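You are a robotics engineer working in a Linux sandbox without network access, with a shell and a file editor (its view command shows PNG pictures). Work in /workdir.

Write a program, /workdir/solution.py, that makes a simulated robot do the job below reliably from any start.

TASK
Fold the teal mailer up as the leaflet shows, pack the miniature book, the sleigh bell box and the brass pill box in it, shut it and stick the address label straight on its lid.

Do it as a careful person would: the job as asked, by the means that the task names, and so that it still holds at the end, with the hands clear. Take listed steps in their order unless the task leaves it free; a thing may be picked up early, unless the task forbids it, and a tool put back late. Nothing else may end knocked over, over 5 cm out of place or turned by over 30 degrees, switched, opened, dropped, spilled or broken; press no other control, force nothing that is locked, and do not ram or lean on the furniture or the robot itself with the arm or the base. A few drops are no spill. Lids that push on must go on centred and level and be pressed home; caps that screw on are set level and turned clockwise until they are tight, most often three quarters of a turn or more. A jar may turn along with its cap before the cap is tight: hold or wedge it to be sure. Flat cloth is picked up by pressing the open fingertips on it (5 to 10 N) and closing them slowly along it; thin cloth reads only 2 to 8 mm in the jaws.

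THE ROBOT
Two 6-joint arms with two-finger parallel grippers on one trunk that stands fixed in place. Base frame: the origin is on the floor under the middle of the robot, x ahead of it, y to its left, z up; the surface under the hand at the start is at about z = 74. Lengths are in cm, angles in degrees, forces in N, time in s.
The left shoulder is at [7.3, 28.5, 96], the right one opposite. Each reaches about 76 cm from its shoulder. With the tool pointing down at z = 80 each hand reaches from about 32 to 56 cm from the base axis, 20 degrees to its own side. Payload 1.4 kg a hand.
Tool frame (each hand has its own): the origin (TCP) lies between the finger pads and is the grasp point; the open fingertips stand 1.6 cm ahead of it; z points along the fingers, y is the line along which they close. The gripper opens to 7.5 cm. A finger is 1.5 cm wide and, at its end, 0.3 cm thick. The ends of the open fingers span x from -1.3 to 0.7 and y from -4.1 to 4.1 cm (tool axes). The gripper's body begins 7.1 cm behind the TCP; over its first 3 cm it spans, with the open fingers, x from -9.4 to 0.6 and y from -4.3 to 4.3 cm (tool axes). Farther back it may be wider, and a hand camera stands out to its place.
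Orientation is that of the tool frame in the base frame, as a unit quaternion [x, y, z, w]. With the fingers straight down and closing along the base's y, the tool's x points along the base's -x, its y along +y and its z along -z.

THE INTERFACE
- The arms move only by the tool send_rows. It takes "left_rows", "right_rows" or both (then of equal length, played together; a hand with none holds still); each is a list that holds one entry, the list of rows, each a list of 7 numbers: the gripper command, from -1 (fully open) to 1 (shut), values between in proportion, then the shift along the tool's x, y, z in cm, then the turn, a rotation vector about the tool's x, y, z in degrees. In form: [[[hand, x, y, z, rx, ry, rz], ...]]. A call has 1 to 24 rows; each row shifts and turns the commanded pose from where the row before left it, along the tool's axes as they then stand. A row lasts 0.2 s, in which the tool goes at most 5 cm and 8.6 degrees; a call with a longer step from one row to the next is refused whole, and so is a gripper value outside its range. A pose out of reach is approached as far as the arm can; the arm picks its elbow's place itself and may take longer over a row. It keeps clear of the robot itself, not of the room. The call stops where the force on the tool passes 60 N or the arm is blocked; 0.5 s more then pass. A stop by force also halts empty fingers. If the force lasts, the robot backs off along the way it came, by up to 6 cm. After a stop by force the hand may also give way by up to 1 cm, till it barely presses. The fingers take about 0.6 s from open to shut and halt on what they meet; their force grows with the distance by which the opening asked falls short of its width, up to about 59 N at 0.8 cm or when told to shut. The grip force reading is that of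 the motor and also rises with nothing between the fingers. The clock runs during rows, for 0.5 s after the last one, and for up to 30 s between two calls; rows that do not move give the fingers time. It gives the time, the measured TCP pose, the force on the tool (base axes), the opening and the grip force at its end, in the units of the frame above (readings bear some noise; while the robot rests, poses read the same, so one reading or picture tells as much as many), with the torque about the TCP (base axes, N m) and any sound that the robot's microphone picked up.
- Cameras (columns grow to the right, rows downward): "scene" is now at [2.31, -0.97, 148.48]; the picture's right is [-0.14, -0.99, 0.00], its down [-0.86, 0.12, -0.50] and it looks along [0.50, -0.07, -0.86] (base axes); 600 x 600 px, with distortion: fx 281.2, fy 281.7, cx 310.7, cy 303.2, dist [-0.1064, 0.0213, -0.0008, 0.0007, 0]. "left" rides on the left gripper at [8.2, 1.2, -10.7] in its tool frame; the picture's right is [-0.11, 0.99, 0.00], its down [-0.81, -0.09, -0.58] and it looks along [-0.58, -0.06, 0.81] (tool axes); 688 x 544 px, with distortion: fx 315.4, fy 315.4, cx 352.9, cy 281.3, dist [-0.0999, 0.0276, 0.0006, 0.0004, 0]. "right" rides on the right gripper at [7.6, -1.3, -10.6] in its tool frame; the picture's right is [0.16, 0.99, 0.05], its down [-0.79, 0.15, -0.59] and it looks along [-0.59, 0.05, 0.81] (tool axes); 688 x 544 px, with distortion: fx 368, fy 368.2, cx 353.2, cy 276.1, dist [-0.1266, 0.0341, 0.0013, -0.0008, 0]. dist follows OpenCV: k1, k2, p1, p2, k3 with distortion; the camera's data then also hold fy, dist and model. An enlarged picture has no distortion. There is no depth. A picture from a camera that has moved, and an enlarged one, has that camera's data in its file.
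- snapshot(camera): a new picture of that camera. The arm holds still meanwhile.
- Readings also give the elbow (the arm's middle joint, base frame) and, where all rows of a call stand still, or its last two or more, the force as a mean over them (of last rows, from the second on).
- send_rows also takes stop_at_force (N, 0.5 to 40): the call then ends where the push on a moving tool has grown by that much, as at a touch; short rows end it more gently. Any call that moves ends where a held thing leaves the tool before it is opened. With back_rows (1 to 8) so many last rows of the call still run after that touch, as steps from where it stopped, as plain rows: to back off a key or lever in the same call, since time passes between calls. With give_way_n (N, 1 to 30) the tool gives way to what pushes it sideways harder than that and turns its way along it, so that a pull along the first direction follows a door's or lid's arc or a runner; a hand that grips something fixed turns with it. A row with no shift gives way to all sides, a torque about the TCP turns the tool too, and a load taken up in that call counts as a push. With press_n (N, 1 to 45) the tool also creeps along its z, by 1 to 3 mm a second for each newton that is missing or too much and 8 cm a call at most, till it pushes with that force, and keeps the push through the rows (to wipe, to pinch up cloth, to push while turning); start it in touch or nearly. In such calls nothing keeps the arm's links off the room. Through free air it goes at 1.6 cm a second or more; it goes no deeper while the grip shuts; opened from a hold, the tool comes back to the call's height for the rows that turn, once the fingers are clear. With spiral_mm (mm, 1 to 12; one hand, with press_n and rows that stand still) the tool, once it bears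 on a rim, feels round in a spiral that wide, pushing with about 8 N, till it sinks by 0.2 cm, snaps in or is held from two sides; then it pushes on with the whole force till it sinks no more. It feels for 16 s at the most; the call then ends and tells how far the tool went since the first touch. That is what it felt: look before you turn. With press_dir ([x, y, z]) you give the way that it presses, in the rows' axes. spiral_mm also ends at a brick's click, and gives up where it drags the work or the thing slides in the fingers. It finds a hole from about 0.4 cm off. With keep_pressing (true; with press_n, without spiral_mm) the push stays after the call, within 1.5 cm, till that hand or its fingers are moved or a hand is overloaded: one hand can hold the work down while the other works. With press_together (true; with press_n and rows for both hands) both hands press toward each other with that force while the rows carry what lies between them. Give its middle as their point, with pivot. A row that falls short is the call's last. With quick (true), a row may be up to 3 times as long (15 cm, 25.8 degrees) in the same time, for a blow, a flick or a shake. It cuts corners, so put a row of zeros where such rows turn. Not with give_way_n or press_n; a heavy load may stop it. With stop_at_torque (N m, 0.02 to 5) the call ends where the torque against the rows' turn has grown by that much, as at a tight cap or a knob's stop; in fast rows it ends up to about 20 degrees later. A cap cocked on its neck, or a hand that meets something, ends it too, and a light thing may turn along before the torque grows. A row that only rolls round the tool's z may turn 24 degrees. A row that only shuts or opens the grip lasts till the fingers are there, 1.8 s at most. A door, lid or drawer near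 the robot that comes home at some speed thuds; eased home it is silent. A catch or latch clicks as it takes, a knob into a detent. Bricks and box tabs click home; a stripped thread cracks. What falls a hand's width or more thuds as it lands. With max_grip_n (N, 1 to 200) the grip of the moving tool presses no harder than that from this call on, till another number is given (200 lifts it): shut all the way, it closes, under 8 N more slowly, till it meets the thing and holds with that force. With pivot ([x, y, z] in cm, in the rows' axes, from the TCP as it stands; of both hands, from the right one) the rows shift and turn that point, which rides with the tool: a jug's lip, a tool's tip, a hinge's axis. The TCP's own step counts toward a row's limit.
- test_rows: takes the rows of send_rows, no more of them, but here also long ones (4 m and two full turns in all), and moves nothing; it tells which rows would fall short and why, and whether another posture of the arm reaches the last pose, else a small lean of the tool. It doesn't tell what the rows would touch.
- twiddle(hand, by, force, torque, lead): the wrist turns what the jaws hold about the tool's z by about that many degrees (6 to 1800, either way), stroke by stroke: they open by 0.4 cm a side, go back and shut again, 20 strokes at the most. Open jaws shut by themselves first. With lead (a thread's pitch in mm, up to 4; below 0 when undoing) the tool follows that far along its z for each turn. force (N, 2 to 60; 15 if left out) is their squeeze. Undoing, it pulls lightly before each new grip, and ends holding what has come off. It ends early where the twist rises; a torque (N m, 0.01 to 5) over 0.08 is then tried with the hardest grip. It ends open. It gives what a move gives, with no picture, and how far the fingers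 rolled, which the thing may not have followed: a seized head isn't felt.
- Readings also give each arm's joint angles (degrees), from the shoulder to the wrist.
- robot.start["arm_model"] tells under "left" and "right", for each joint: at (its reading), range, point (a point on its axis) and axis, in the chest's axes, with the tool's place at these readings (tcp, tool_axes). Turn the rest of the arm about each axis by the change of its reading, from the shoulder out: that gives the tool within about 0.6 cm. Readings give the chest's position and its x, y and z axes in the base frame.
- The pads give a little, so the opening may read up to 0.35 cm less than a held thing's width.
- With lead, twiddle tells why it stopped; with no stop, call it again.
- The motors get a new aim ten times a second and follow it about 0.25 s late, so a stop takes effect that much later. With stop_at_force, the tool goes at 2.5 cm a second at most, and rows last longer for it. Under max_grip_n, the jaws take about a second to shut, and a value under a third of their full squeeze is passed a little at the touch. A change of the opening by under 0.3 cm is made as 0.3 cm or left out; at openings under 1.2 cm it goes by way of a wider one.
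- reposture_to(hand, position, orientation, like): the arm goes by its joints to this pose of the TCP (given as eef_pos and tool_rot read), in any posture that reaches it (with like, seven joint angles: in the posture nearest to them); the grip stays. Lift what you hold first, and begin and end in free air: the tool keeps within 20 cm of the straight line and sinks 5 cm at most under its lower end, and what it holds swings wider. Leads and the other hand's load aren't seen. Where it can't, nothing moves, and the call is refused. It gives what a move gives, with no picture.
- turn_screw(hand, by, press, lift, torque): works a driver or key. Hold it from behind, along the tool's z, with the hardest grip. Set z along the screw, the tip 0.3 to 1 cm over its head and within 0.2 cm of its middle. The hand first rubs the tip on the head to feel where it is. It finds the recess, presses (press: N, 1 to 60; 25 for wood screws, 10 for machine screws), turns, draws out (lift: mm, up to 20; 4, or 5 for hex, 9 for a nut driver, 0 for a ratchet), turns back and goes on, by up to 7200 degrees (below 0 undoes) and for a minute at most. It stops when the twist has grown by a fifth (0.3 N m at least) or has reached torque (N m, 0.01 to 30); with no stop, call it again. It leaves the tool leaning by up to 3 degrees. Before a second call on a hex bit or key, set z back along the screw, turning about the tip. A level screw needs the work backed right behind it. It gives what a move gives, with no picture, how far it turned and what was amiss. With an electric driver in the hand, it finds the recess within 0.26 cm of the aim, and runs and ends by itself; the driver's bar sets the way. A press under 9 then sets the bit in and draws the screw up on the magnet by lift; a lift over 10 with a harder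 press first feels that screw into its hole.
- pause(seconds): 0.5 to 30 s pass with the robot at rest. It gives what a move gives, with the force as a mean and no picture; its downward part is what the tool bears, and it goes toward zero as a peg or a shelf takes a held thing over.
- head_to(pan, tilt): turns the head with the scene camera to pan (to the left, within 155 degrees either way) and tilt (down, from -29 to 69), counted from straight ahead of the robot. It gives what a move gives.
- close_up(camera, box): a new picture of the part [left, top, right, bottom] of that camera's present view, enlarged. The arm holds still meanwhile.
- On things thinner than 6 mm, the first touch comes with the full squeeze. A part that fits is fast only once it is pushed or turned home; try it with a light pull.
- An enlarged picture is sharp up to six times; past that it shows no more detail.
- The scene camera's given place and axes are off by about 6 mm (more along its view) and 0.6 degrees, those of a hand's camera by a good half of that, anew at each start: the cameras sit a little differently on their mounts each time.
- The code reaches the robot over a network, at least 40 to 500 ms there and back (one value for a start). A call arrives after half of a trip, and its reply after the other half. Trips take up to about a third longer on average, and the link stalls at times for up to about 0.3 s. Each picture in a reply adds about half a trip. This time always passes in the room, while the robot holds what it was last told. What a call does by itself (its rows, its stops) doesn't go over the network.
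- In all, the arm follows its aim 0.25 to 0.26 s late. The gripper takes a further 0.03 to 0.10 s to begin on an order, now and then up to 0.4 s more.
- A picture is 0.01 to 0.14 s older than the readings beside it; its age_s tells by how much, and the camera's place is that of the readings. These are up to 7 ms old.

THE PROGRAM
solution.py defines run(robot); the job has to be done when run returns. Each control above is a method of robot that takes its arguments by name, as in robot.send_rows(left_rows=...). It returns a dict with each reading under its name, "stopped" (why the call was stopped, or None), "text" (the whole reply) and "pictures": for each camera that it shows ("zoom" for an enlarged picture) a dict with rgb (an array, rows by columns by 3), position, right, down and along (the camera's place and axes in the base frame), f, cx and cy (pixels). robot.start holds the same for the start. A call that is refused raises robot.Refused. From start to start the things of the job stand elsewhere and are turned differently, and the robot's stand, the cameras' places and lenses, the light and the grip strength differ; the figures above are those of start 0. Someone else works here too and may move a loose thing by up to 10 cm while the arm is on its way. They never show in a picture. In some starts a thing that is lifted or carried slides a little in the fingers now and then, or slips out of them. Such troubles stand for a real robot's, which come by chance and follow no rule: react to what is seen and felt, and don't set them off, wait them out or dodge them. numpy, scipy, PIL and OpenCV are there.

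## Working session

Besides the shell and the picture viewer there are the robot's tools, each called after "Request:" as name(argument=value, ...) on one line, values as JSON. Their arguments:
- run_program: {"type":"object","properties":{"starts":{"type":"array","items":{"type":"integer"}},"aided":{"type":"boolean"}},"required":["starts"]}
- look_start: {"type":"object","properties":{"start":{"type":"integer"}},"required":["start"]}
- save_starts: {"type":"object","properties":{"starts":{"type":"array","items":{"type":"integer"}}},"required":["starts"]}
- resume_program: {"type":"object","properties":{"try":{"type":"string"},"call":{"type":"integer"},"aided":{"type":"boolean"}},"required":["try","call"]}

Start 0 reads:
clock: 0.0
left_eef_pos: [27.39, 0.25, 95.67]
left_tool_rot: [0.002, 1.0, -0.002, 0.004]
left_contact_force: [-0.3, -0.5, 0.3]
left_moment: [0.03, 0.04, 0.0]
left_opening: 7.5
left_gripper_force: 0.1
left_joint angles: [49.2, 27.1, 0.0, 76.2, 76.4, 90.2, 49.0]
left_elbow: [15.19, 19.4, 119.48]
right_eef_pos: [30.26, -25.21, 100.63]
right_tool_rot: [0.0, 1.0, 0.003, -0.001]
right_contact_force: [0.0, -0.2, -0.5]
right_moment: [-0.04, 0.02, 0.01]
right_opening: 7.5
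right_gripper_force: 0.0
right_joint angles: [9.3, 4.3, 0.0, 94.2, 81.6, 89.7, 9.3]
right_elbow: [9.9, -29.39, 122.3]
chest position: [0.01, 0.01, 96.0]
chest axes: [[1.0, 0.0, 0.0], [0.0, 1.0, 0.0], [0.0, 0.0, 1.0]]
head pan, tilt: [-8.0, 59.8]
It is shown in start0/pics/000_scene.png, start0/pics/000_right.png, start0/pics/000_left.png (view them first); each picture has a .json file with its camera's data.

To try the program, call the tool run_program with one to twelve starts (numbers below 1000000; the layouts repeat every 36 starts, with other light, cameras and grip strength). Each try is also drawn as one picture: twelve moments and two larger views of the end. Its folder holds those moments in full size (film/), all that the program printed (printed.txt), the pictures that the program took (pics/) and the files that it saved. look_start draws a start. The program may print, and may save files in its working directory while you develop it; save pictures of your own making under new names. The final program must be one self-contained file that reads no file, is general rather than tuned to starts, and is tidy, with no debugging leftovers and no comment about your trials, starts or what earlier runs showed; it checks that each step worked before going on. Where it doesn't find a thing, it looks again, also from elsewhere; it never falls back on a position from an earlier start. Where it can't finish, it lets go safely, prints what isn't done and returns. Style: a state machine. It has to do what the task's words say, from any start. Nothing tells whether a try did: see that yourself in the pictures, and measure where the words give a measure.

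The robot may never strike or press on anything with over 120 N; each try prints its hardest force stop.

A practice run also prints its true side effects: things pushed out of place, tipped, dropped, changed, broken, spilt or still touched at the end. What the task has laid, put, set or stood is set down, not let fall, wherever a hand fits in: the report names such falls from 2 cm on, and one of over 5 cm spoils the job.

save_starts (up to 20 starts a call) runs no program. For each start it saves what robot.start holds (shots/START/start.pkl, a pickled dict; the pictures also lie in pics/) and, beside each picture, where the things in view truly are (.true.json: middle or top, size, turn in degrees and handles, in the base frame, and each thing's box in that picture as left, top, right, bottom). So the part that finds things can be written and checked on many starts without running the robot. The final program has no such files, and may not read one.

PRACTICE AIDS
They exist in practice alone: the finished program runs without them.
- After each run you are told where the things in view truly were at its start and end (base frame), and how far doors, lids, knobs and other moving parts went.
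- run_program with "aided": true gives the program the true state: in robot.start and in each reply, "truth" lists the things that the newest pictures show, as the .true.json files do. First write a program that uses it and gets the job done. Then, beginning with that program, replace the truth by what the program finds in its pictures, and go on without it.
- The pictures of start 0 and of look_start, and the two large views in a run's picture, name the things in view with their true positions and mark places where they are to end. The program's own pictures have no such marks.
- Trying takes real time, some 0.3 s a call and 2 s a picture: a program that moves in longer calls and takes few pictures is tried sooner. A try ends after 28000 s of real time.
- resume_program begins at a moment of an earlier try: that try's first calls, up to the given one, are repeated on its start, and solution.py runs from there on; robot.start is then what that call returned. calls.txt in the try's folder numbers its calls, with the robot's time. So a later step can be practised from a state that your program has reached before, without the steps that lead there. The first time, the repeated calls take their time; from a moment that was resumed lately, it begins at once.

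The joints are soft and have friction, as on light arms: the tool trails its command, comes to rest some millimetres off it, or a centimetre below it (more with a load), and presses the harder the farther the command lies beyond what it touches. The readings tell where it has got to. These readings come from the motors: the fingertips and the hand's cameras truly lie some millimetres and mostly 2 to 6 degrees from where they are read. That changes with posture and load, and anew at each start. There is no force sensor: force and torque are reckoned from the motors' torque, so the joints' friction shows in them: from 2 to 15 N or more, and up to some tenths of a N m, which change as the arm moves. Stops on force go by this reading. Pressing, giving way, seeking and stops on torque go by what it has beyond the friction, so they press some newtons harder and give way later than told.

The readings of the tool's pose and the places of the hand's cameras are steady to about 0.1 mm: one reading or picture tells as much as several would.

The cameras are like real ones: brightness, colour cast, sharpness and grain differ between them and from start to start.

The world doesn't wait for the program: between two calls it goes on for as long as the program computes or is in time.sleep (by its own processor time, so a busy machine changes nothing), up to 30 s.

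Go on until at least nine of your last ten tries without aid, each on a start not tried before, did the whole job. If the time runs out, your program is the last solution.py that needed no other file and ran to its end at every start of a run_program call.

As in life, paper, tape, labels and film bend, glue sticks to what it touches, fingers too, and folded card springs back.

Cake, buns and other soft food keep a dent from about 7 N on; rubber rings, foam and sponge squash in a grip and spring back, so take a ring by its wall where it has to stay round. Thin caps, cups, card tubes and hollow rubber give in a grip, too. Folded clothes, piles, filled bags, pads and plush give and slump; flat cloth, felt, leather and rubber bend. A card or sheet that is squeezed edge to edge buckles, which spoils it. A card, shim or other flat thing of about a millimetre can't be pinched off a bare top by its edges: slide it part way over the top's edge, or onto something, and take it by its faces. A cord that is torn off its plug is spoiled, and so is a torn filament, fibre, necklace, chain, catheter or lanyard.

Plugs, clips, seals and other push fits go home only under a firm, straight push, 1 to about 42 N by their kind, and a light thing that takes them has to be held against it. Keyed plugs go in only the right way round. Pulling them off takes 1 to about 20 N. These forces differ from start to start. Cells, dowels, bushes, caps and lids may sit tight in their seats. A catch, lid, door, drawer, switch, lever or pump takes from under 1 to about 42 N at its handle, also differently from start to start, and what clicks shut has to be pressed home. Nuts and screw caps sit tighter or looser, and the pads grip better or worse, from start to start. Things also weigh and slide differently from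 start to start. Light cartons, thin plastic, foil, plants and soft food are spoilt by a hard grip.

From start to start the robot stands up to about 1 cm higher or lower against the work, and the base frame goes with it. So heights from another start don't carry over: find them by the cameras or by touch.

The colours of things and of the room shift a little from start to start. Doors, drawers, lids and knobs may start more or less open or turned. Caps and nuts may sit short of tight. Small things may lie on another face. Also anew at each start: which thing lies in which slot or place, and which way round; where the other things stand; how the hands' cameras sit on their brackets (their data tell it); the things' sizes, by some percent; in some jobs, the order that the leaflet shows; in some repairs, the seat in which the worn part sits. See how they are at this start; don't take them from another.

```bash
cd /workdir; ls -laR . | head -50; cat start0/pics/*.json; nproc; free -g; python3 -c "import cv2, scipy, numpy; print(cv2.__version__, scipy.__version__, numpy.__version__)"
```

```text
.:
total 16
drwxr-xr-x  4 agent agent 4096 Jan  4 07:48 .
drwxr-xr-x 22 root  root  4096 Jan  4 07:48 ..
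drwxr-xr-x  2 agent agent 4096 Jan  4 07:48 pics
drwxr-xr-x  3 agent agent 4096 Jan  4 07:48 start0

./pics:
total 8
drwxr-xr-x 2 agent agent 4096 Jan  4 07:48 .
drwxr-xr-x 4 agent agent 4096 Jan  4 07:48 ..

./start0:
total 12
drwxr-xr-x 3 agent agent 4096 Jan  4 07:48 .
drwxr-xr-x 4 agent agent 4096 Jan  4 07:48 ..
drwxr-xr-x 2 agent agent 4096 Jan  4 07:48 pics

./start0/pics:
total 1640
drwxr-xr-x 2 agent agent   4096 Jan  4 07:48 .
drwxr-xr-x 3 agent agent   4096 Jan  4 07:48 ..
-rw-r--r-- 1 agent agent    273 Jan  1  1970 000_left.json
-rw-r--r-- 1 agent agent 574589 Jan  1  1970 000_left.png
-rw-r--r-- 1 agent agent    273 Jan  1  1970 000_right.json
-rw-r--r-- 1 agent agent 514814 Jan  1  1970 000_right.png
-rw-r--r-- 1 agent agent    272 Jan  1  1970 000_scene.json
-rw-r--r-- 1 agent agent 563497 Jan  1  1970 000_scene.png
{"position": [19.1, 1.45, 106.22], "right": [0.1086, 0.9941, -0.0004], "down": [0.8022, -0.0874, 0.5906], "along": [0.5871, -0.0644, -0.807], "f": 315.4, "cx": 352.9, "cy": 281.3, "fy": 315.4, "dist": [-0.0999, 0.0276, 0.0006, 0.0004, 0], "model": "radial", "age_s": 0.033}{"position": [22.7, -26.66, 111.17], "right": [-0.157, 0.9866, -0.0439], "down": [0.7927, 0.1524, 0.5903], "along": [0.5891, 0.0579, -0.806], "f": 368.0, "cx": 353.2, "cy": 276.1, "fy": 368.2, "dist": [-0.1266, 0.0341, 0.0013, -0.0008, 0], "model": "radial", "age_s": 0.03}{"position": [2.31, -0.97, 148.48], "right": [-0.1389, -0.9903, 0.0], "down": [-0.8557, 0.12, -0.5034], "along": [0.4985, -0.0699, -0.864], "f": 281.2, "cx": 310.7, "cy": 303.2, "fy": 281.7, "dist": [-0.1064, 0.0213, -0.0008, 0.0007, 0], "model": "radial", "age_s": 0.025}2
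               total        used        free      shared  buff/cache   available
Mem:               3           0           3           0           0           3
Swap:              0           0           0
4.12.0 1.16.1 2.3.5
```

View /workdir/start0/pics/000_scene.png

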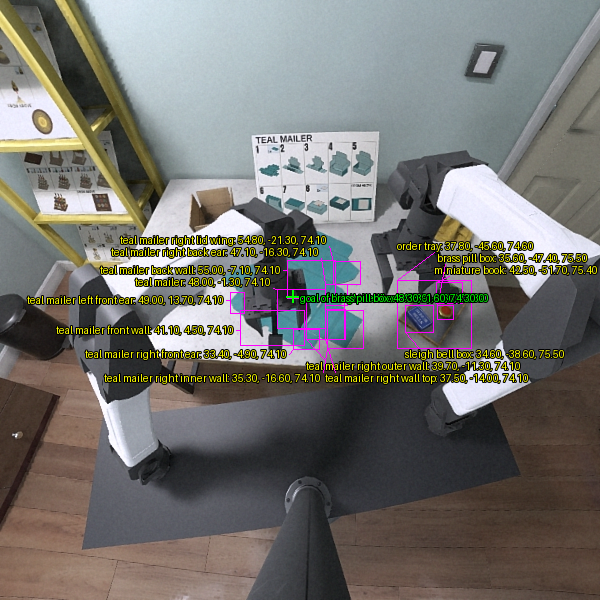

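View /workdir/start0/pics/000_right.png

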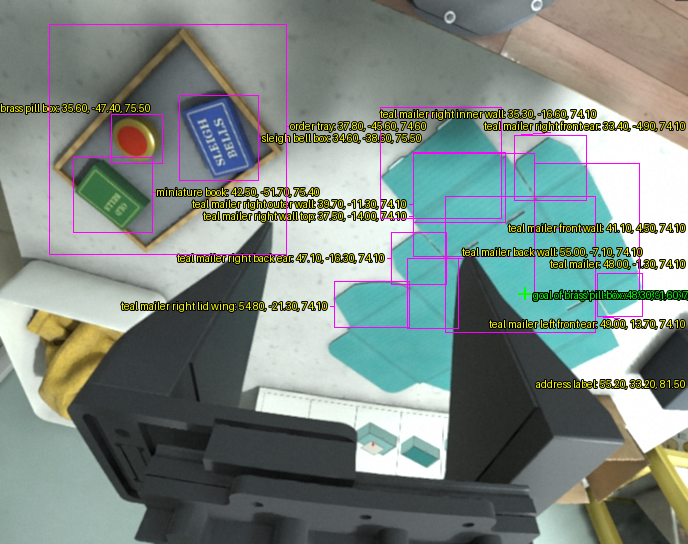

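View /workdir/start0/pics/000_left.png

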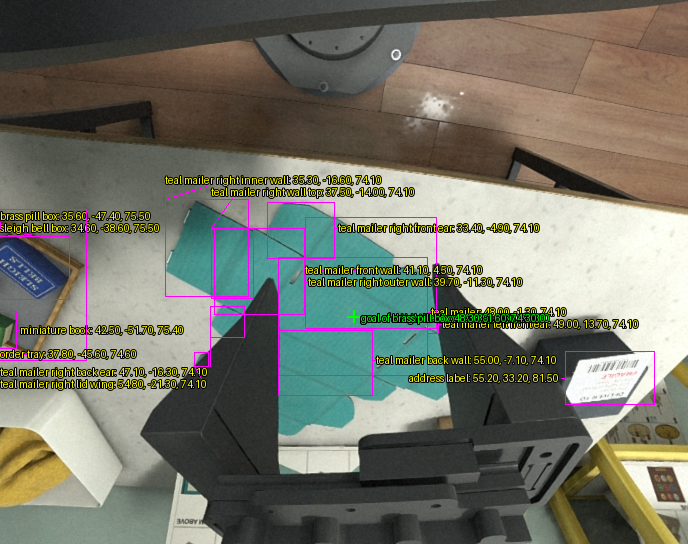

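Request:
save_starts(starts=[0,1,2,3,4,5,6,7,8,9,10,11,12,13,14,15,16,17])

```text
shots/0: start.pkl, pics/000_scene.true.json, pics/000_right.true.json, pics/000_left.true.json
shots/1: start.pkl, pics/000_scene.true.json, pics/000_right.true.json, pics/000_left.true.json
shots/2: start.pkl, pics/000_scene.true.json, pics/000_right.true.json, pics/000_left.true.json
shots/3: start.pkl, pics/000_scene.true.json, pics/000_right.true.json, pics/000_left.true.json
shots/4: start.pkl, pics/000_scene.true.json, pics/000_right.true.json, pics/000_left.true.json
shots/5: start.pkl, pics/000_scene.true.json, pics/000_right.true.json, pics/000_left.true.json
shots/6: start.pkl, pics/000_scene.true.json, pics/000_right.true.json, pics/000_left.true.json
shots/7: start.pkl, pics/000_scene.true.json, pics/000_right.true.json, pics/000_left.true.json
shots/8: start.pkl, pics/000_scene.true.json, pics/000_right.true.json, pics/000_left.true.json
shots/9: start.pkl, pics/000_scene.true.json, pics/000_right.true.json, pics/000_left.true.json
shots/10: start.pkl, pics/000_scene.true.json, pics/000_right.true.json, pics/000_left.true.json
shots/11: start.pkl, pics/000_scene.true.json, pics/000_right.true.json, pics/000_left.true.json
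shots/12: start.pkl, pics/000_scene.true.json, pics/000_right.true.json, pics/000_left.true.json
shots/13: start.pkl, pics/000_scene.true.json, pics/000_right.true.json, pics/000_left.true.json
shots/14: start.pkl, pics/000_scene.true.json, pics/000_right.true.json, pics/000_left.true.json
shots/15: start.pkl, pics/000_scene.true.json, pics/000_right.true.json, pics/000_left.true.json
shots/16: start.pkl, pics/000_scene.true.json, pics/000_right.true.json, pics/000_left.true.json
shots/17: start.pkl, pics/000_scene.true.json, pics/000_right.true.json, pics/000_left.true.json
```

```bash
cd /workdir; ls -R shots/0; cat shots/0/pics/*scene*.true.json
```

```text
shots/0:
pics
start.pkl

shots/0/pics:
000_left.json
000_left.png
000_left.true.json
000_right.json
000_right.png
000_right.true.json
000_scene.json
000_scene.png
000_scene.true.json
{"time_s": 0.0, "things": [{"name": "teal mailer", "centre": [48.0, -1.3, 74.1], "size": [19.6, 11.8, 0.3], "yaw": -130.0, "tilt": 0, "foot_top_z": [74.0, 74.3], "box": [277, 289, 325, 328]}, {"name": "miniature book", "centre": [42.5, -51.7, 75.4], "size": [4.8, 6.5, 1.7], "yaw": -44.0, "tilt": 0, "foot_top_z": [74.6, 76.3], "box": [436, 282, 462, 303]}, {"name": "teal mailer inside", "top": [48.3, -1.6, 74.3], "size": [15.2, 9.1], "yaw": -130.0}, {"name": "sleigh bell box", "centre": [34.6, -38.6, 75.5], "size": [7.0, 4.5, 1.9], "yaw": -159.0, "tilt": 0, "foot_top_z": [74.6, 76.5], "box": [405, 305, 433, 332]}, {"name": "brass pill box", "centre": [35.6, -47.4, 75.5], "size": [4.3, 4.3, 1.8], "yaw": 147.0, "tilt": 0, "foot_top_z": [74.6, 76.4], "box": [437, 305, 453, 319]}, {"name": "address label", "centre": [55.2, 33.2, 81.5], "size": [10.0, 9.2, 0.0], "yaw": -88.0, "tilt": 0, "foot_top_z": [81.4, 81.6]}, {"name": "teal mailer right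 front ear", "centre": [33.4, -4.9, 74.1], "handles": [[32.4, -6.7, 74.1]], "moves": "turns", "axis": [-0.77, 0.64, 0.0], "pivot": [34.9, -2.7, 74.1], "now": -0.0, "shut_open": [90.0, 0.0], "box": [293, 329, 319, 349]}, {"name": "teal mailer front wall", "centre": [41.1, 4.5, 74.1], "moves": "turns", "axis": [0.64, 0.77, 0.0], "pivot": [43.5, 2.5, 74.1], "now": 0.0, "shut_open": [90.0, 0.0], "box": [240, 310, 304, 345]}, {"name": "teal mailer right outer wall", "centre": [39.7, -11.3, 74.1], "moves": "turns", "axis": [-0.77, 0.64, 0.0], "pivot": [41.7, -8.8, 74.1], "now": -0.0, "shut_open": [90.0, 0.0], "box": [306, 298, 344, 339]}, {"name": "teal mailer right wall top", "centre": [37.5, -14.0, 74.1], "moves": "turns", "axis": [-0.77, 0.64, 0.0], "pivot": [37.7, -13.7, 74.1], "now": 0.0, "shut_open": [90.0, 0.0], "box": [325, 309, 345, 339]}, {"name": "teal mailer right inner wall", "centre": [35.3, -16.6, 74.1], "handles": [[33.8, -18.4, 74.1]], "moves": "turns", "axis": [-0.77, 0.64, 0.0], "pivot": [37.3, -14.2, 74.1], "now": 0.0, "shut_open": [90.0, 0.0], "box": [327, 310, 363, 348]}, {"name": "teal mailer left front ear", "centre": [49.0, 13.7, 74.1], "handles": [[50.6, 15.0, 74.1]], "moves": "turns", "axis": [0.77, -0.64, 0.0], "pivot": [47.1, 11.8, 74.1], "now": -0.0, "shut_open": [90.0, 0.0], "box": [230, 292, 244, 313]}, {"name": "teal mailer right back ear", "centre": [47.1, -16.3, 74.1], "handles": [[45.5, -17.7, 74.1]], "moves": "turns", "axis": [-0.77, 0.64, 0.0], "pivot": [48.9, -14.4, 74.1], "now": 0.0, "shut_open": [90.0, 0.0], "box": [325, 284, 347, 305]}, {"name": "order tray", "centre": [37.8, -45.6, 74.6], "size": [13.6, 22.3, 1.2], "yaw": 41.0, "tilt": 0, "foot_top_z": [74.0, 75.2], "box": [397, 280, 471, 348]}, {"name": "teal mailer back wall", "centre":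 [55.0, -7.1, 74.1], "moves": "turns", "axis": [-0.64, -0.77, 0.0], "pivot": [52.6, -5.1, 74.1], "now": -0.0, "shut_open": [90.0, 0.0], "box": [287, 260, 335, 298]}, {"name": "teal mailer right lid wing", "centre": [54.8, -21.3, 74.1], "handles": [[54.3, -23.8, 74.1]], "moves": "turns", "axis": [-0.77, 0.64, 0.0], "pivot": [56.1, -19.4, 74.1], "now": 0.0, "shut_open": [90.0, 0.0], "box": [333, 261, 360, 284]}]}
```

```bash
cd /workdir; cat > tr.py <<'E'
import json,glob,sys
def truth(s):
    d={}
    for f in sorted(glob.glob(f'shots/{s}/pics/*.true.json')):
        for t in json.load(open(f))['things']:
            t.pop('box',None); d[t['name']]=t
    return d
if __name__=='__main__':
    names=set()
    for s in range(36):
        d=truth(s)
        if not d: continue
        names|=set(d)
        print(s,[(n[:8],d[n]['centre'],d[n]['size'],d[n]['yaw']) for n in ['teal mailer','address label','order tray'] if n in d])
    print(names)
E
python3 tr.py; python3 -c "
from tr import *
for s in (1,2):
  for k,v in truth(s).items(): print(v)
  print()
import pickle
d=pickle.load(open('shots/0/start.pkl','rb'))
for k,v in d.items():
  if k!='pictures': print(k,repr(v))
print({k:{a:b for a,b in v.items() if a!='rgb'} for k,v in d['pictures'].items()})
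"
python3 -c "
import cv2,numpy as np
ims=[cv2.imread(f'shots/{s}/pics/000_scene.png')[100:420,60:560] for s in range(12)]
cv2.imwrite('pics/m.png',np.vstack([np.hstack(ims[i*3:i*3+3]) for i in range(4)]))
"
```

```text
0 [('teal mai', [48.0, -1.3, 74.1], [19.6, 11.8, 0.3], -130.0), ('address ', [55.2, 33.2, 81.5], [10.0, 9.2, 0.0], -88.0), ('order tr', [37.8, -45.6, 74.6], [13.6, 22.3, 1.2], 41.0)]
1 [('teal mai', [34.4, -1.8, 73.3], [19.6, 11.8, 0.3], -120.0), ('address ', [47.0, 32.3, 80.7], [10.0, 9.2, 0.0], -102.0), ('order tr', [27.2, -41.9, 73.8], [13.7, 24.7, 1.3], 51.0)]
2 [('teal mai', [29.7, -0.2, 73.2], [19.6, 11.8, 0.3], -109.0), ('address ', [25.1, 30.8, 80.6], [10.0, 9.2, 0.0], -85.0), ('order tr', [30.2, -38.5, 73.7], [13.9, 21.5, 1.2], -162.0)]
3 [('teal mai', [39.1, -5.6, 73.8], [19.6, 11.8, 0.3], -85.0), ('address ', [41.8, 37.1, 81.2], [10.0, 9.2, 0.0], -105.0), ('order tr', [41.8, -36.0, 74.2], [13.0, 24.0, 1.1], -91.0)]
4 [('teal mai', [43.5, 1.5, 73.3], [19.6, 11.8, 0.3], -99.0), ('address ', [43.8, 37.4, 80.6], [10.0, 9.2, 0.0], -122.0), ('order tr', [45.2, -36.2, 73.7], [13.8, 24.4, 1.1], 26.0)]
5 [('teal mai', [42.1, 12.0, 74.8], [19.6, 11.8, 0.3], -112.0), ('address ', [37.4, 43.3, 82.1], [10.0, 9.2, 0.0], -101.0)]
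6 [('teal mai', [43.9, 19.7, 73.3], [19.6, 11.8, 0.3], 171.0), ('address ', [37.2, 44.4, 80.6], [10.0, 9.2, 0.0], -67.0), ('order tr', [38.2, -26.2, 73.8], [12.9, 22.5, 1.3], -101.0)]
7 [('teal mai', [28.2, -2.6, 73.2], [19.6, 11.8, 0.3], -85.0), ('address ', [25.7, 36.3, 80.5], [10.0, 9.2, 0.0], -50.0), ('order tr', [44.9, -37.0, 73.7], [14.5, 23.2, 1.3], -82.0)]
8 [('teal mai', [38.1, 2.9, 73.9], [19.6, 11.8, 0.3], -105.0), ('address ', [34.5, 36.9, 81.3], [10.0, 9.2, 0.0], -72.0)]
9 [('teal mai', [37.5, 16.5, 74.2], [19.6, 11.8, 0.3], -110.0), ('address ', [30.4, 53.8, 81.5], [10.0, 9.2, 0.0], -59.0), ('order tr', [36.9, -21.0, 74.7], [12.9, 23.9, 1.2], -123.0)]
10 [('teal mai', [26.7, -8.4, 74.1], [19.6, 11.8, 0.3], -93.0), ('address ', [36.2, 25.1, 81.4], [10.0, 9.2, 0.0], -76.0), ('order tr', [34.8, -45.5, 74.5], [13.7, 22.3, 1.2], -8.0)]
11 [('teal mai', [30.4, 18.1, 73.6], [19.6, 11.8, 0.3], -47.0), ('address ', [28.2, 50.5, 81.0], [10.0, 9.2, 0.0], -83.0)]
12 [('teal mai', [45.2, -8.8, 73.9], [19.6, 11.8, 0.3], -98.0), ('address ', [53.9, 27.0, 81.3], [10.0, 9.2, 0.0], -119.0), ('order tr', [50.8, -45.1, 74.3], [13.4, 24.1, 1.2], -87.0)]
13 [('teal mai', [36.5, 8.8, 73.3], [19.6, 11.8, 0.3], -85.0), ('address ', [25.7, 47.9, 80.7], [10.0, 9.2, 0.0], -94.0)]
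14 [('teal mai', [34.9, 10.5, 75.0], [19.6, 11.8, 0.3], -55.0), ('address ', [34.0, 52.7, 82.3], [10.0, 9.2, 0.0], -112.0)]
15 [('teal mai', [42.3, 0.6, 74.4], [19.6, 11.8, 0.3], -102.0), ('address ', [44.6, 35.9, 81.7], [10.0, 9.2, 0.0], -89.0), ('order tr', [32.0, -39.6, 74.9], [14.0, 23.8, 1.3], -169.0)]
16 [('teal mai', [33.3, -6.0, 73.8], [19.6, 11.8, 0.3], -167.0), ('address ', [29.8, 24.6, 81.2], [10.0, 9.2, 0.0], -68.0), ('order tr', [31.1, -45.4, 74.3], [13.5, 23.7, 1.1], -124.0)]
17 [('teal mai', [43.6, 1.6, 73.9], [19.6, 11.8, 0.3], -71.0), ('address ', [30.4, 40.3, 81.2], [10.0, 9.2, 0.0], -85.0), ('order tr', [43.7, -35.4, 74.3], [13.4, 24.7, 1.2], -105.0)]
{'mailing carton left flap', 'teal mailer tuck flap', 'sleigh bell box', 'teal mailer right outer wall', 'mailing carton front flap', 'teal mailer left wall top', 'mailing carton', 'teal mailer left outer wall', 'teal mailer right lid wing', 'teal mailer right wall top', 'teal mailer right inner wall', 'mailing carton right flap', 'teal mailer right front ear', 'address label', 'teal mailer inside', 'order tray', 'teal mailer left back ear', 'brass pill box', 'teal mailer lid', 'teal mailer left inner wall', 'teal mailer right back ear', 'teal mailer left front ear', 'miniature book', 'teal mailer front wall', 'mailing carton back flap', 'teal mailer back wall', 'teal mailer', 'label feeder', 'teal mailer left lid wing'}
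{'name': 'teal mailer', 'centre': [34.4, -1.8, 73.3], 'size': [19.6, 11.8, 0.3], 'yaw': -120.0, 'tilt': 0, 'foot_top_z': [73.2, 73.5]}
{'name': 'miniature book', 'centre': [23.1, -35.8, 74.7], 'size': [5.4, 7.3, 1.7], 'yaw': 149.0, 'tilt': 0, 'foot_top_z': [73.8, 75.5]}
{'name': 'teal mailer inside', 'top': [34.7, -2.0, 73.5], 'size': [15.2, 9.1], 'yaw': -120.0}
{'name': 'sleigh bell box', 'centre': [33.0, -47.7, 74.8], 'size': [8.1, 5.2, 2.0], 'yaw': 46.0, 'tilt': 0, 'foot_top_z': [73.8, 75.8]}
{'name': 'brass pill box', 'centre': [25.4, -43.9, 74.6], 'size': [4.7, 4.7, 1.7], 'yaw': 100.0, 'tilt': 0, 'foot_top_z': [73.8, 75.5]}
{'name': 'address label', 'centre': [47.0, 32.3, 80.7], 'size': [10.0, 9.2, 0.0], 'yaw': -102.0, 'tilt': 0, 'foot_top_z': [80.6, 80.7]}
{'name': 'label feeder', 'centre': [50.6, 31.5, 76.9], 'size': [12.0, 11.8, 7.5], 'yaw': -102.0, 'tilt': 0, 'foot_top_z': [73.2, 80.7]}
{'name': 'order tray', 'centre': [27.2, -41.9, 73.8], 'size': [13.7, 24.7, 1.3], 'yaw': 51.0, 'tilt': 0, 'foot_top_z': [73.2, 74.4]}
{'name': 'teal mailer right back ear', 'centre': [36.0, -16.8, 73.3], 'handles': [[34.6, -18.4, 73.3]], 'moves': 'turns', 'axis': [-0.86, 0.51, 0.0], 'pivot': [37.5, -14.6, 73.3], 'now': 0.0, 'shut_open': [90.0, 0.0]}
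{'name': 'teal mailer right lid wing', 'centre': [44.3, -20.5, 73.3], 'handles': [[44.2, -23.0, 73.3]], 'moves': 'turns', 'axis': [-0.86, 0.51, 0.0], 'pivot': [45.3, -18.3, 73.3], 'now': 0.0, 'shut_open': [90.0, 0.0]}
{'name': 'teal mailer right inner wall', 'centre': [24.3, -19.0, 73.3], 'handles': [[23.1, -21.0, 73.3]], 'moves': 'turns', 'axis': [-0.86, 0.51, 0.0], 'pivot': [25.9, -16.3, 73.3], 'now': 0.0, 'shut_open': [90.0, 0.0]}
{'name': 'teal mailer right wall top', 'centre': [26.1, -16.0, 73.3], 'moves': 'turns', 'axis': [-0.86, 0.51, 0.0], 'pivot': [26.2, -15.7, 73.3], 'now': 0.0, 'shut_open': [90.0, 0.0]}
{'name': 'teal mailer right outer wall', 'centre': [27.8, -13.0, 73.3], 'moves': 'turns', 'axis': [-0.86, 0.51, 0.0], 'pivot': [29.4, -10.3, 73.3], 'now': -0.0, 'shut_open': [90.0, 0.0]}
{'name': 'mailing carton back flap', 'centre': [63.3, 22.2, 82.9], 'handles': [[63.2, 22.4, 85.4]], 'moves': 'turns', 'axis': [-0.88, -0.48, 0.0], 'pivot': [63.4, 22.1, 79.9], 'now': 4.0, 'shut_open': [-90.0, 60.0]}
{'name': 'teal mailer left inner wall', 'centre': [44.5, 15.4, 73.3], 'handles': [[45.7, 17.4, 73.3]], 'moves': 'turns', 'axis': [0.86, -0.51, 0.0], 'pivot': [42.9, 12.7, 73.3], 'now': 0.0, 'shut_open': [90.0, 0.0]}
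{'name': 'teal mailer lid', 'centre': [49.9, -10.9, 73.3], 'moves': 'turns', 'axis': [-0.51, -0.86, 0.0], 'pivot': [44.9, -8.0, 73.3], 'now': -0.0, 'shut_open': [90.0, 0.0]}

{'name': 'teal mailer', 'centre': [29.7, -0.2, 73.2], 'size': [19.6, 11.8, 0.3], 'yaw': -109.0, 'tilt': 0, 'foot_top_z': [73.1, 73.4]}
{'name': 'miniature book', 'centre': [26.6, -33.2, 74.5], 'size': [5.1, 7.0, 1.6], 'yaw': 117.0, 'tilt': 0, 'foot_top_z': [73.7, 75.3]}
{'name': 'teal mailer inside', 'top': [30.1, -0.3, 73.4], 'size': [15.2, 9.1], 'yaw': -109.0}
{'name': 'sleigh bell box', 'centre': [34.2, -44.3, 74.7], 'size': [7.5, 4.8, 2.0], 'yaw': 20.0, 'tilt': 0, 'foot_top_z': [73.7, 75.7]}
{'name': 'brass pill box', 'centre': [31.0, -38.3, 74.5], 'size': [4.4, 4.4, 1.6], 'yaw': 173.0, 'tilt': 0, 'foot_top_z': [73.7, 75.3]}
{'name': 'address label', 'centre': [25.1, 30.8, 80.6], 'size': [10.0, 9.2, 0.0], 'yaw': -85.0, 'tilt': 0, 'foot_top_z': [80.5, 80.7]}
{'name': 'mailing carton left flap', 'centre': [45.9, 33.9, 82.4], 'handles': [[45.6, 33.9, 84.9]], 'moves': 'turns', 'axis': [0.23, -0.97, 0.0], 'pivot': [46.3, 34.0, 79.3], 'now': 7.0, 'shut_open': [-90.0, 60.0]}
{'name': 'mailing carton back flap', 'centre': [52.7, 42.2, 82.9], 'handles': [[52.7, 42.3, 85.3]], 'moves': 'turns', 'axis': [-0.97, -0.23, 0.0], 'pivot': [52.8, 41.9, 79.8], 'now': 4.0, 'shut_open': [-90.0, 60.0]}
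{'name': 'order tray', 'centre': [30.2, -38.5, 73.7], 'size': [13.9, 21.5, 1.2], 'yaw': -162.0, 'tilt': 0, 'foot_top_z': [73.1, 74.3]}
{'name': 'label feeder', 'centre': [28.8, 31.1, 76.8], 'size': [12.0, 11.8, 7.5], 'yaw': -85.0, 'tilt': 0, 'foot_top_z': [73.1, 80.6]}
{'name': 'mailing carton front flap', 'centre': [55.7, 29.6, 82.9], 'handles': [[55.8, 29.3, 85.3]], 'moves': 'turns', 'axis': [0.97, 0.23, 0.0], 'pivot': [55.7, 29.9, 79.8], 'now': 6.0, 'shut_open': [-90.0, 60.0]}
{'name': 'mailing carton', 'centre': [54.2, 35.9, 76.2], 'size': [16.8, 12.8, 6.2], 'yaw': 13.0, 'tilt': 0, 'foot_top_z': [73.1, 79.3]}
{'name': 'mailing carton right flap', 'centre': [62.5, 37.9, 82.4], 'handles': [[62.7, 37.9, 84.9]], 'moves': 'turns', 'axis': [-0.23, 0.97, 0.0], 'pivot': [62.2, 37.8, 79.3], 'now': 5.0, 'shut_open': [-90.0, 60.0]}
{'name': 'teal mailer right inner wall', 'centre': [23.3, -19.0, 73.2], 'handles': [[22.6, -21.2, 73.2]], 'moves': 'turns', 'axis': [-0.95, 0.32, 0.0], 'pivot': [24.3, -16.1, 73.2], 'now': 0.0, 'shut_open': [90.0, 0.0]}
{'name': 'teal mailer right back ear', 'centre': [34.3, -14.5, 73.2], 'handles': [[33.2, -16.3, 73.2]], 'moves': 'turns', 'axis': [-0.95, 0.32, 0.0], 'pivot': [35.3, -12.1, 73.2], 'now': 0.0, 'shut_open': [90.0, 0.0]}
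{'name': 'teal mailer right wall top', 'centre': [24.4, -15.8, 73.2], 'moves': 'turns', 'axis': [-0.95, 0.32, 0.0], 'pivot': [24.5, -15.4, 73.2], 'now': 0.0, 'shut_open': [90.0, 0.0]}

stopped None
text 'clock: 0.0\nleft_eef_pos: [27.39, 0.25, 95.67]\nleft_tool_rot: [0.002, 1.0, -0.002, 0.004]\nleft_contact_force: [-0.3, -0.5, 0.3]\nleft_moment: [0.03, 0.04, 0.0]\nleft_opening: 7.5\nleft_gripper_force: 0.1\nleft_joint angles: [49.2, 27.1, 0.0, 76.2, 76.4, 90.2, 49.0]\nleft_elbow: [15.19, 19.4, 119.48]\nright_eef_pos: [30.26, -25.21, 100.63]\nright_tool_rot: [0.0, 1.0, 0.003, -0.001]\nright_contact_force: [0.0, -0.2, -0.5]\nright_moment: [-0.04, 0.02, 0.01]\nright_opening: 7.5\nright_gripper_force: 0.0\nright_joint angles: [9.3, 4.3, 0.0, 94.2, 81.6, 89.7, 9.3]\nright_elbow: [9.9, -29.39, 122.3]\nchest position: [0.01, 0.01, 96.0]\nchest axes: [[1.0, 0.0, 0.0], [0.0, 1.0, 0.0], [0.0, 0.0, 1.0]]\nhead pan, tilt: [-8.0, 59.8]'
clock 0.0
left_eef_pos [27.39, 0.25, 95.67]
left_tool_rot [0.002, 1.0, -0.002, 0.004]
left_contact_force [-0.3, -0.5, 0.3]
left_moment [0.03, 0.04, 0.0]
left_opening 7.5
left_gripper_force 0.1
left_joint angles [49.2, 27.1, 0.0, 76.2, 76.4, 90.2, 49.0]
left_elbow [15.19, 19.4, 119.48]
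right_eef_pos [30.26, -25.21, 100.63]
right_tool_rot [0.0, 1.0, 0.003, -0.001]
right_contact_force [0.0, -0.2, -0.5]
right_moment [-0.04, 0.02, 0.01]
right_opening 7.5
right_gripper_force 0.0
right_joint angles [9.3, 4.3, 0.0, 94.2, 81.6, 89.7, 9.3]
right_elbow [9.9, -29.39, 122.3]
chest position [0.01, 0.01, 96.0]
chest axes [[1.0, 0.0, 0.0], [0.0, 1.0, 0.0], [0.0, 0.0, 1.0]]
head pan, tilt [-8.0, 59.8]
arm_model {'left': {'at': [49.16, 27.08, 0.01, 76.17, 76.39, 90.19, 48.97], 'range': [[-148.0, 173.0], [-88.0, 118.0], [0.0, 0.0], [2.0, 175.0], [-88.0, 88.0], [2.0, 178.0], [-118.0, 118.0]], 'point': [[6.0, 30.0, -4.09], [7.31, 28.49, 0.0], [7.31, 28.49, 0.0], [15.16, 19.39, 23.51], [31.66, 0.31, 23.73], [34.27, -2.71, 16.36], [31.71, 0.27, 12.8]], 'axis': [[0.0, 0.0, -1.0], [0.7566, 0.6539, 0.0], [0.0, 0.0, 0.0], [0.7566, 0.6539, 0.0], [0.7566, 0.6539, 0.0], [0.6539, -0.7566, 0.0063], [-0.0066, 0.0027, 1.0]], 'slides': [False, False, False, False, False, False, False], 'tcp': [27.4, 0.25, -0.33], 'tool_axes': [[-1.0, 0.0033, -0.0066], [0.0034, 1.0, -0.0026], [0.0066, -0.0027, -1.0]]}, 'right': {'at': [9.32, 4.32, 0.0, 94.15, 81.61, 89.69, 9.31], 'range': [[-148.0, 173.0], [-88.0, 118.0], [0.0, 0.0], [2.0, 175.0], [-88.0, 88.0], [2.0, 178.0], [-118.0, 118.0]], 'point': [[6.0, -30.0, -4.09], [7.97, -29.67, 0.0], [7.97, -29.67, 0.0], [9.94, -29.35, 26.33], [34.72, -25.28, 28.65], [38.61, -24.65, 21.24], [34.7, -25.27, 17.72]], 'axis': [[0.0, 0.0, 1.0], [-0.162, 0.9868, 0.0], [0.0, 0.0, 0.0], [-0.162, 0.9868, 0.0], [-0.162, 0.9868, 0.0], [-0.9868, -0.162, 0.0014], [-0.0023, 0.0051, -1.0]], 'slides': [False, False, False, False, False, False, False], 'tcp': [30.27, -25.2, 4.63], 'tool_axes': [[-1.0, -0.0003, 0.0023], [-0.0003, 1.0, 0.0051], [-0.0023, 0.0051, -1.0]]}}
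{'scene': {'position': array([  2.31,  -0.97, 148.48]), 'right': array([-0.1389, -0.9903,  0.    ]), 'down': array([-0.8557,  0.12  , -0.5034]), 'along': array([ 0.4985, -0.0699, -0.864 ]), 'f': 281.2, 'cx': 310.7, 'cy': 303.2, 'fy': 281.7, 'dist': array([-0.1064,  0.0213, -0.0008,  0.0007,  0.    ]), 'model': 'radial', 'age_s': 0.025}, 'right': {'position': array([ 22.7 , -26.66, 111.17]), 'right': array([-0.157 ,  0.9866, -0.0439]), 'down': array([0.7927, 0.1524, 0.5903]), 'along': array([ 0.5891,  0.0579, -0.806 ]), 'f': 368.0, 'cx': 353.2, 'cy': 276.1, 'fy': 368.2, 'dist': array([-0.1266,  0.0341,  0.0013, -0.0008,  0.    ]), 'model': 'radial', 'age_s': 0.03}, 'left': {'position': array([ 19.1 ,   1.45, 106.22]), 'right': array([ 1.086e-01,  9.941e-01, -4.000e-04]), 'down': array([ 0.8022, -0.0874,  0.5906]), 'along': array([ 0.5871, -0.0644, -0.807 ]), 'f': 315.4, 'cx': 352.9, 'cy': 281.3, 'fy': 315.4, 'dist': array([-0.0999,  0.0276,  0.0006,  0.0004,  0.    ]), 'model': 'radial', 'age_s': 0.033}}
```

View /workdir/pics/m.png

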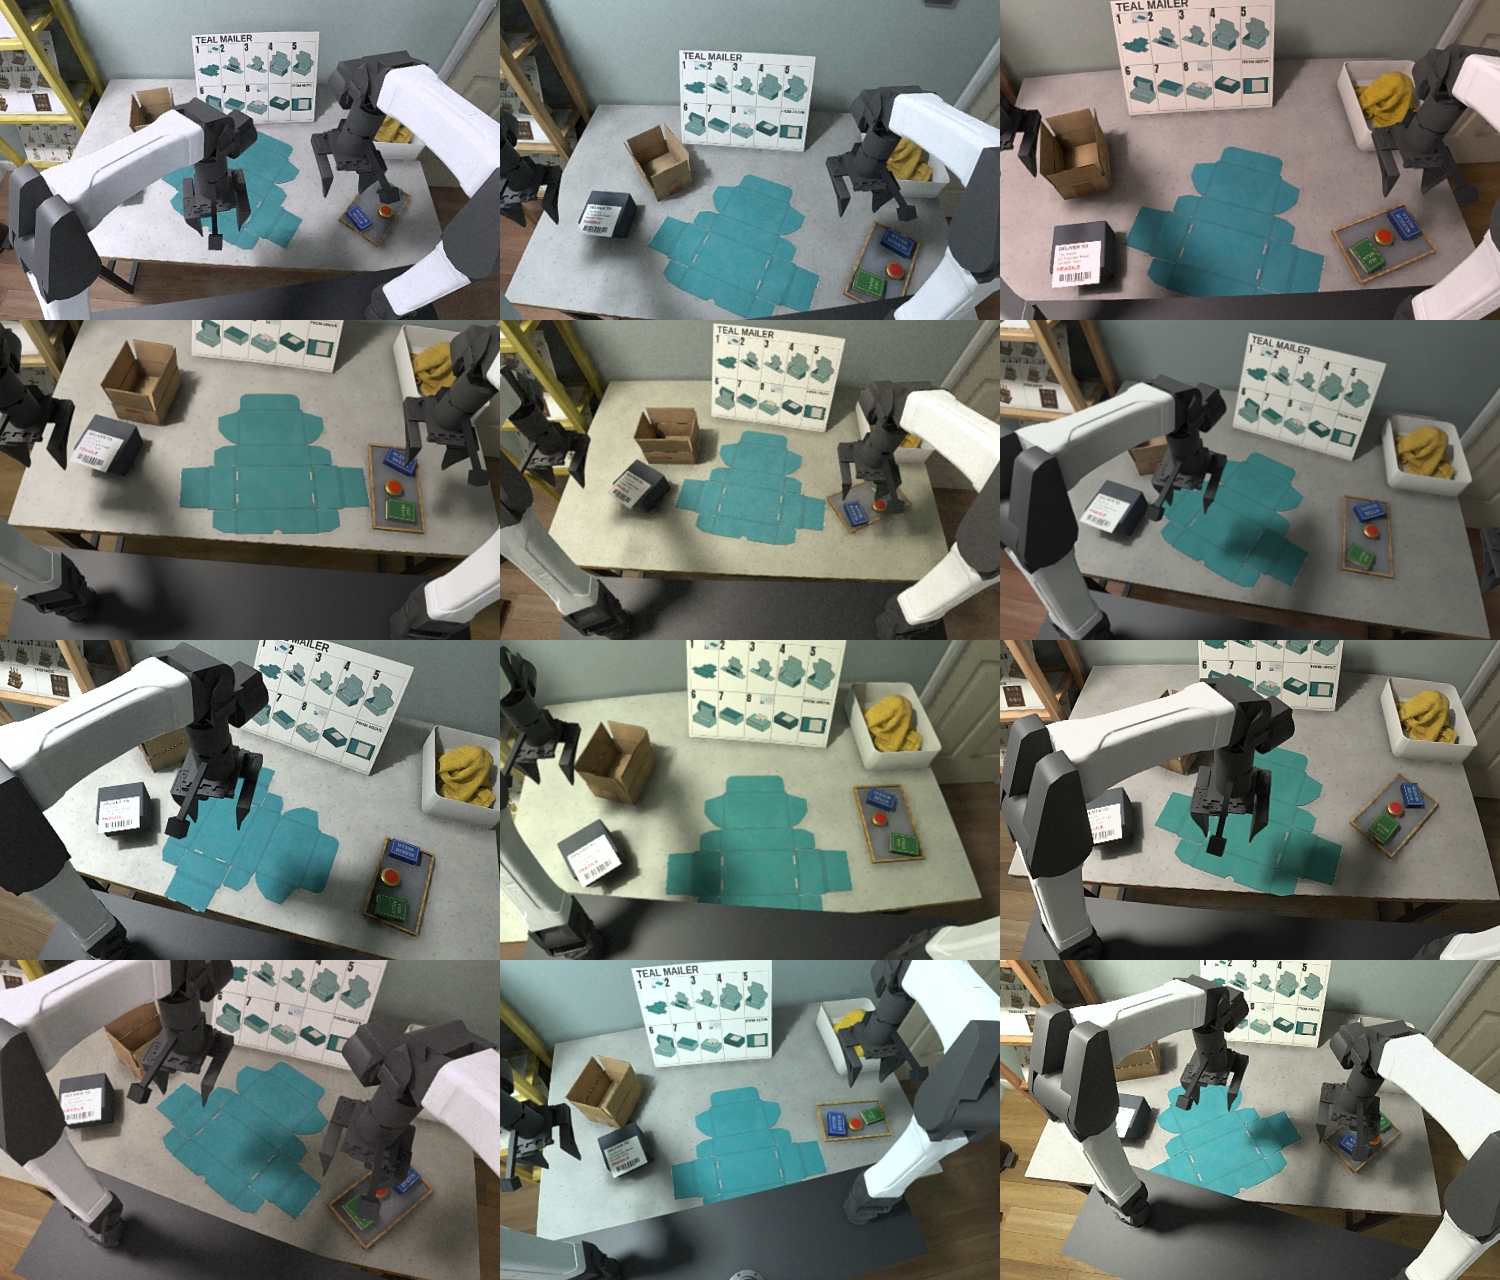

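```bash
cd /workdir; cat > solution.py <<'E'
import numpy as np, pickle
def run(robot):
    r=robot.head_to(pan=0,tilt=45)
    print(r['text'])
    print(r.keys(), r['pictures'].keys())
    r=robot.head_to(pan=robot.start['head pan, tilt'][0],tilt=robot.start['head pan, tilt'][1])
    for box in ([160,90,260,190],[250,90,350,190],[160,140,260,240],[250,140,350,240],[170,105,230,165],[225,150,285,210],[180,230,400,450],[100,310,190,400]):
        r=robot.close_up(camera='scene',box=box)
        print(r['text'])
        print({k:{a:(b if a!='rgb' else b.shape) for a,b in v.items()} for k,v in r['pictures'].items()})
    print(r['truth'])
    print([x for x in dir(robot) if not x.startswith('_')])
E
```

```text
(no output)
```

Request:
run_program(starts=[2], aided=true)

```text
start 2: the program ran to its end; ended at 6 s after 10 calls; force stops 0; side effects: none; picture: runs/002_start2/film.png
truly, at the start (base frame, cm): teal mailer middle [29.7, -0.2, 73.2], turned -109.0 degrees; miniature book middle [26.6, -33.2, 74.5], turned 117.0 degrees; teal mailer inside top [30.1, -0.3, 73.4], turned -109.0 degrees; sleigh bell box middle [34.2, -44.3, 74.7], turned 20.0 degrees; brass pill box middle [31.0, -38.3, 74.5], turned 173.0 degrees; address label middle [25.1, 30.8, 80.6], turned -85.0 degrees; mailing carton left flap middle [45.9, 33.9, 82.4], turned to 7.0 degrees (shut -90.0, open 60.0); mailing carton back flap middle [52.7, 42.2, 82.9], turned to 4.0 degrees (shut -90.0, open 60.0); order tray middle [30.2, -38.5, 73.7], turned -162.0 degrees; label feeder middle [28.8, 31.1, 76.8], turned -85.0 degrees; mailing carton front flap middle [55.7, 29.6, 82.9], turned to 6.0 degrees (shut -90.0, open 60.0); mailing carton middle [54.2, 35.9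, 76.2], turned 13.0 degrees; mailing carton right flap middle [62.5, 37.9, 82.4], turned to 5.0 degrees (shut -90.0, open 60.0); teal mailer right inner wall middle [23.3, -19.0, 73.2], turned to 0.0 degrees (shut 90.0, open 0.0); teal mailer right back ear middle [34.3, -14.5, 73.2], turned to 0.0 degrees (shut 90.0, open 0.0); teal mailer right wall top middle [24.4, -15.8, 73.2], turned to 0.0 degrees (shut 90.0, open 0.0)
truly, at the end (base frame, cm): teal mailer middle [29.7, -0.2, 73.2], turned -109.0 degrees; miniature book middle [26.6, -33.2, 74.5], turned 117.0 degrees; teal mailer inside top [30.1, -0.3, 73.4], turned -109.0 degrees; sleigh bell box middle [34.2, -44.3, 74.7], turned 20.0 degrees; brass pill box middle [31.0, -38.3, 74.5], turned 173.0 degrees; address label middle [25.1, 30.8, 80.6], turned -85.0 degrees; mailing carton left flap middle [45.9, 33.9, 82.4], turned to 7.0 degrees (shut -90.0, open 60.0); mailing carton back flap middle [52.7, 42.2, 82.9], turned to 4.0 degrees (shut -90.0, open 60.0); order tray middle [30.2, -38.5, 73.7], turned -162.0 degrees; label feeder middle [28.8, 31.1, 76.8], turned -85.0 degrees; mailing carton front flap middle [55.7, 29.6, 82.9], turned to 6.0 degrees (shut -90.0, open 60.0); mailing carton middle [54.2, 35.9, 76.2], turned 13.0 degrees; mailing carton right flap middle [62.5, 37.9, 82.4], turned to 5.0 degrees (shut -90.0, open 60.0); teal mailer right inner wall middle [23.3, -19.0, 73.2], turned to 0.0 degrees (shut 90.0, open 0.0); teal mailer right back ear middle [34.3, -14.5, 73.2], turned to 0.0 degrees (shut 90.0, open 0.0); teal mailer right wall top middle [24.4, -15.8, 73.2], turned to 0.0 degrees (shut 90.0, open 0.0)
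truly, parts that move: mailing carton left flap turns from -90 (shut) to 60 (open) degrees: 7 at the start, 7 to 7 on the way, 7 at the end; mailing carton back flap turns from -90 (shut) to 60 (open) degrees: 4 at the start, 4 to 4 on the way, 4 at the end; mailing carton front flap turns from -90 (shut) to 60 (open) degrees: 6 at the start, 6 to 6 on the way, 6 at the end; mailing carton right flap turns from -90 (shut) to 60 (open) degrees: 5 at the start, 5 to 5 on the way, 5 at the end; teal mailer right inner wall turns from 90 (shut) to 0 (open) degrees: 0 at the start, 0 to 0 on the way, 0 at the end; teal mailer right back ear turns from 90 (shut) to 0 (open) degrees: 0 at the start, 0 to 0 on the way, 0 at the end; teal mailer right wall top turns from 90 (shut) to 0 (open) degrees: 0 at the start, 0 to 0 on the way, 0 at the end
': [5.1, 7.0, 1.6], 'yaw': 117.0, 'tilt': 0, 'foot_top_z': [73.7, 75.3]}, {'name': 'teal mailer inside', 'top': [30.1, -0.3, 73.4], 'size': [15.2, 9.1], 'yaw': -109.0}, {'name': 'sleigh bell box', 'centre': [34.2, -44.3, 74.7], 'size': [7.5, 4.8, 2.0], 'yaw': 20.0, 'tilt': 0, 'foot_top_z': [73.7, 75.7]}, {'name': 'brass pill box', 'centre': [31.0, -38.3, 74.5], 'size': [4.4, 4.4, 1.6], 'yaw': 173.0, 'tilt': 0, 'foot_top_z': [73.7, 75.3]}, {'name': 'address label', 'centre': [25.1, 30.8, 80.6], 'size': [10.0, 9.2, 0.0], 'yaw': -85.0, 'tilt': 0, 'foot_top_z': [80.5, 80.7]}, {'name': 'mailing carton left flap', 'centre': [45.9, 33.9, 82.4], 'handles': [[45.6, 33.9, 84.9]], 'moves': 'turns', 'axis': [0.23, -0.97, 0.0], 'pivot': [46.3, 34.0, 79.3], 'now': 7.0, 'shut_open': [-90.0, 60.0]}, {'name': 'mailing carton back flap', 'centre': [52.7, 42.2, 82.9], 'handles': [[52.7, 42.3, 85.3]], 'moves': 'turns', 'axis': [-0.97, -0.23, 0.0], 'pivot':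 [52.8, 41.9, 79.8], 'now': 4.0, 'shut_open': [-90.0, 60.0]}, {'name': 'order tray', 'centre': [30.2, -38.5, 73.7], 'size': [13.9, 21.5, 1.2], 'yaw': -162.0, 'tilt': 0, 'foot_top_z': [73.1, 74.3]}, {'name': 'label feeder', 'centre': [28.8, 31.1, 76.8], 'size': [12.0, 11.8, 7.5], 'yaw': -85.0, 'tilt': 0, 'foot_top_z': [73.1, 80.6]}, {'name': 'mailing carton front flap', 'centre': [55.7, 29.6, 82.9], 'handles': [[55.8, 29.3, 85.3]], 'moves': 'turns', 'axis': [0.97, 0.23, 0.0], 'pivot': [55.7, 29.9, 79.8], 'now': 6.0, 'shut_open': [-90.0, 60.0]}, {'name': 'mailing carton', 'centre': [54.2, 35.9, 76.2], 'size': [16.8, 12.8, 6.2], 'yaw': 13.0, 'tilt': 0, 'foot_top_z': [73.1, 79.3]}, {'name': 'mailing carton right flap', 'centre': [62.5, 37.9, 82.4], 'handles': [[62.7, 37.9, 84.9]], 'moves': 'turns', 'axis': [-0.23, 0.97, 0.0], 'pivot': [62.2, 37.8, 79.3], 'now': 5.0, 'shut_open': [-90.0, 60.0]}, {'name': 'teal mailer right inner wall', 'centre': [23.3, -19.0, 73.2], 'handles': [[22.6, -21.2, 73.2]], 'moves': 'turns', 'axis': [-0.95, 0.32, 0.0], 'pivot': [24.3, -16.1, 73.2], 'now': 0.0, 'shut_open': [90.0, 0.0]}, {'name': 'teal mailer right back ear', 'centre': [34.3, -14.5, 73.2], 'handles': [[33.2, -16.3, 73.2]], 'moves': 'turns', 'axis': [-0.95, 0.32, 0.0], 'pivot': [35.3, -12.1, 73.2], 'now': 0.0, 'shut_open': [90.0, 0.0]}, {'name': 'teal mailer right wall top', 'centre': [24.4, -15.8, 73.2], 'moves': 'turns', 'axis': [-0.95, 0.32, 0.0], 'pivot': [24.5, -15.4, 73.2], 'now': 0.0, 'shut_open': [90.0, 0.0]}]
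['Refused', 'start']
```

Request:
save_starts(starts=[18,19,20,21,22,23,24,25,26,27,28,29,30,31,32,33,34,35])

```text
shots/18: start.pkl, pics/000_scene.true.json, pics/000_right.true.json, pics/000_left.true.json
shots/19: start.pkl, pics/000_scene.true.json, pics/000_right.true.json, pics/000_left.true.json
shots/20: start.pkl, pics/000_scene.true.json, pics/000_right.true.json, pics/000_left.true.json
shots/21: start.pkl, pics/000_scene.true.json, pics/000_right.true.json, pics/000_left.true.json
shots/22: start.pkl, pics/000_scene.true.json, pics/000_right.true.json, pics/000_left.true.json
shots/23: start.pkl, pics/000_scene.true.json, pics/000_right.true.json, pics/000_left.true.json
shots/24: start.pkl, pics/000_scene.true.json, pics/000_right.true.json, pics/000_left.true.json
shots/25: start.pkl, pics/000_scene.true.json, pics/000_right.true.json, pics/000_left.true.json
shots/26: start.pkl, pics/000_scene.true.json, pics/000_right.true.json, pics/000_left.true.json
shots/27: start.pkl, pics/000_scene.true.json, pics/000_right.true.json, pics/000_left.true.json
shots/28: start.pkl, pics/000_scene.true.json, pics/000_right.true.json, pics/000_left.true.json
shots/29: start.pkl, pics/000_scene.true.json, pics/000_right.true.json, pics/000_left.true.json
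shots/30: start.pkl, pics/000_scene.true.json, pics/000_right.true.json, pics/000_left.true.json
shots/31: start.pkl, pics/000_scene.true.json, pics/000_right.true.json, pics/000_left.true.json
shots/32: start.pkl, pics/000_scene.true.json, pics/000_right.true.json, pics/000_left.true.json
shots/33: start.pkl, pics/000_scene.true.json, pics/000_right.true.json, pics/000_left.true.json
shots/34: start.pkl, pics/000_scene.true.json, pics/000_right.true.json, pics/000_left.true.json
shots/35: start.pkl, pics/000_scene.true.json, pics/000_right.true.json, pics/000_left.true.json
```

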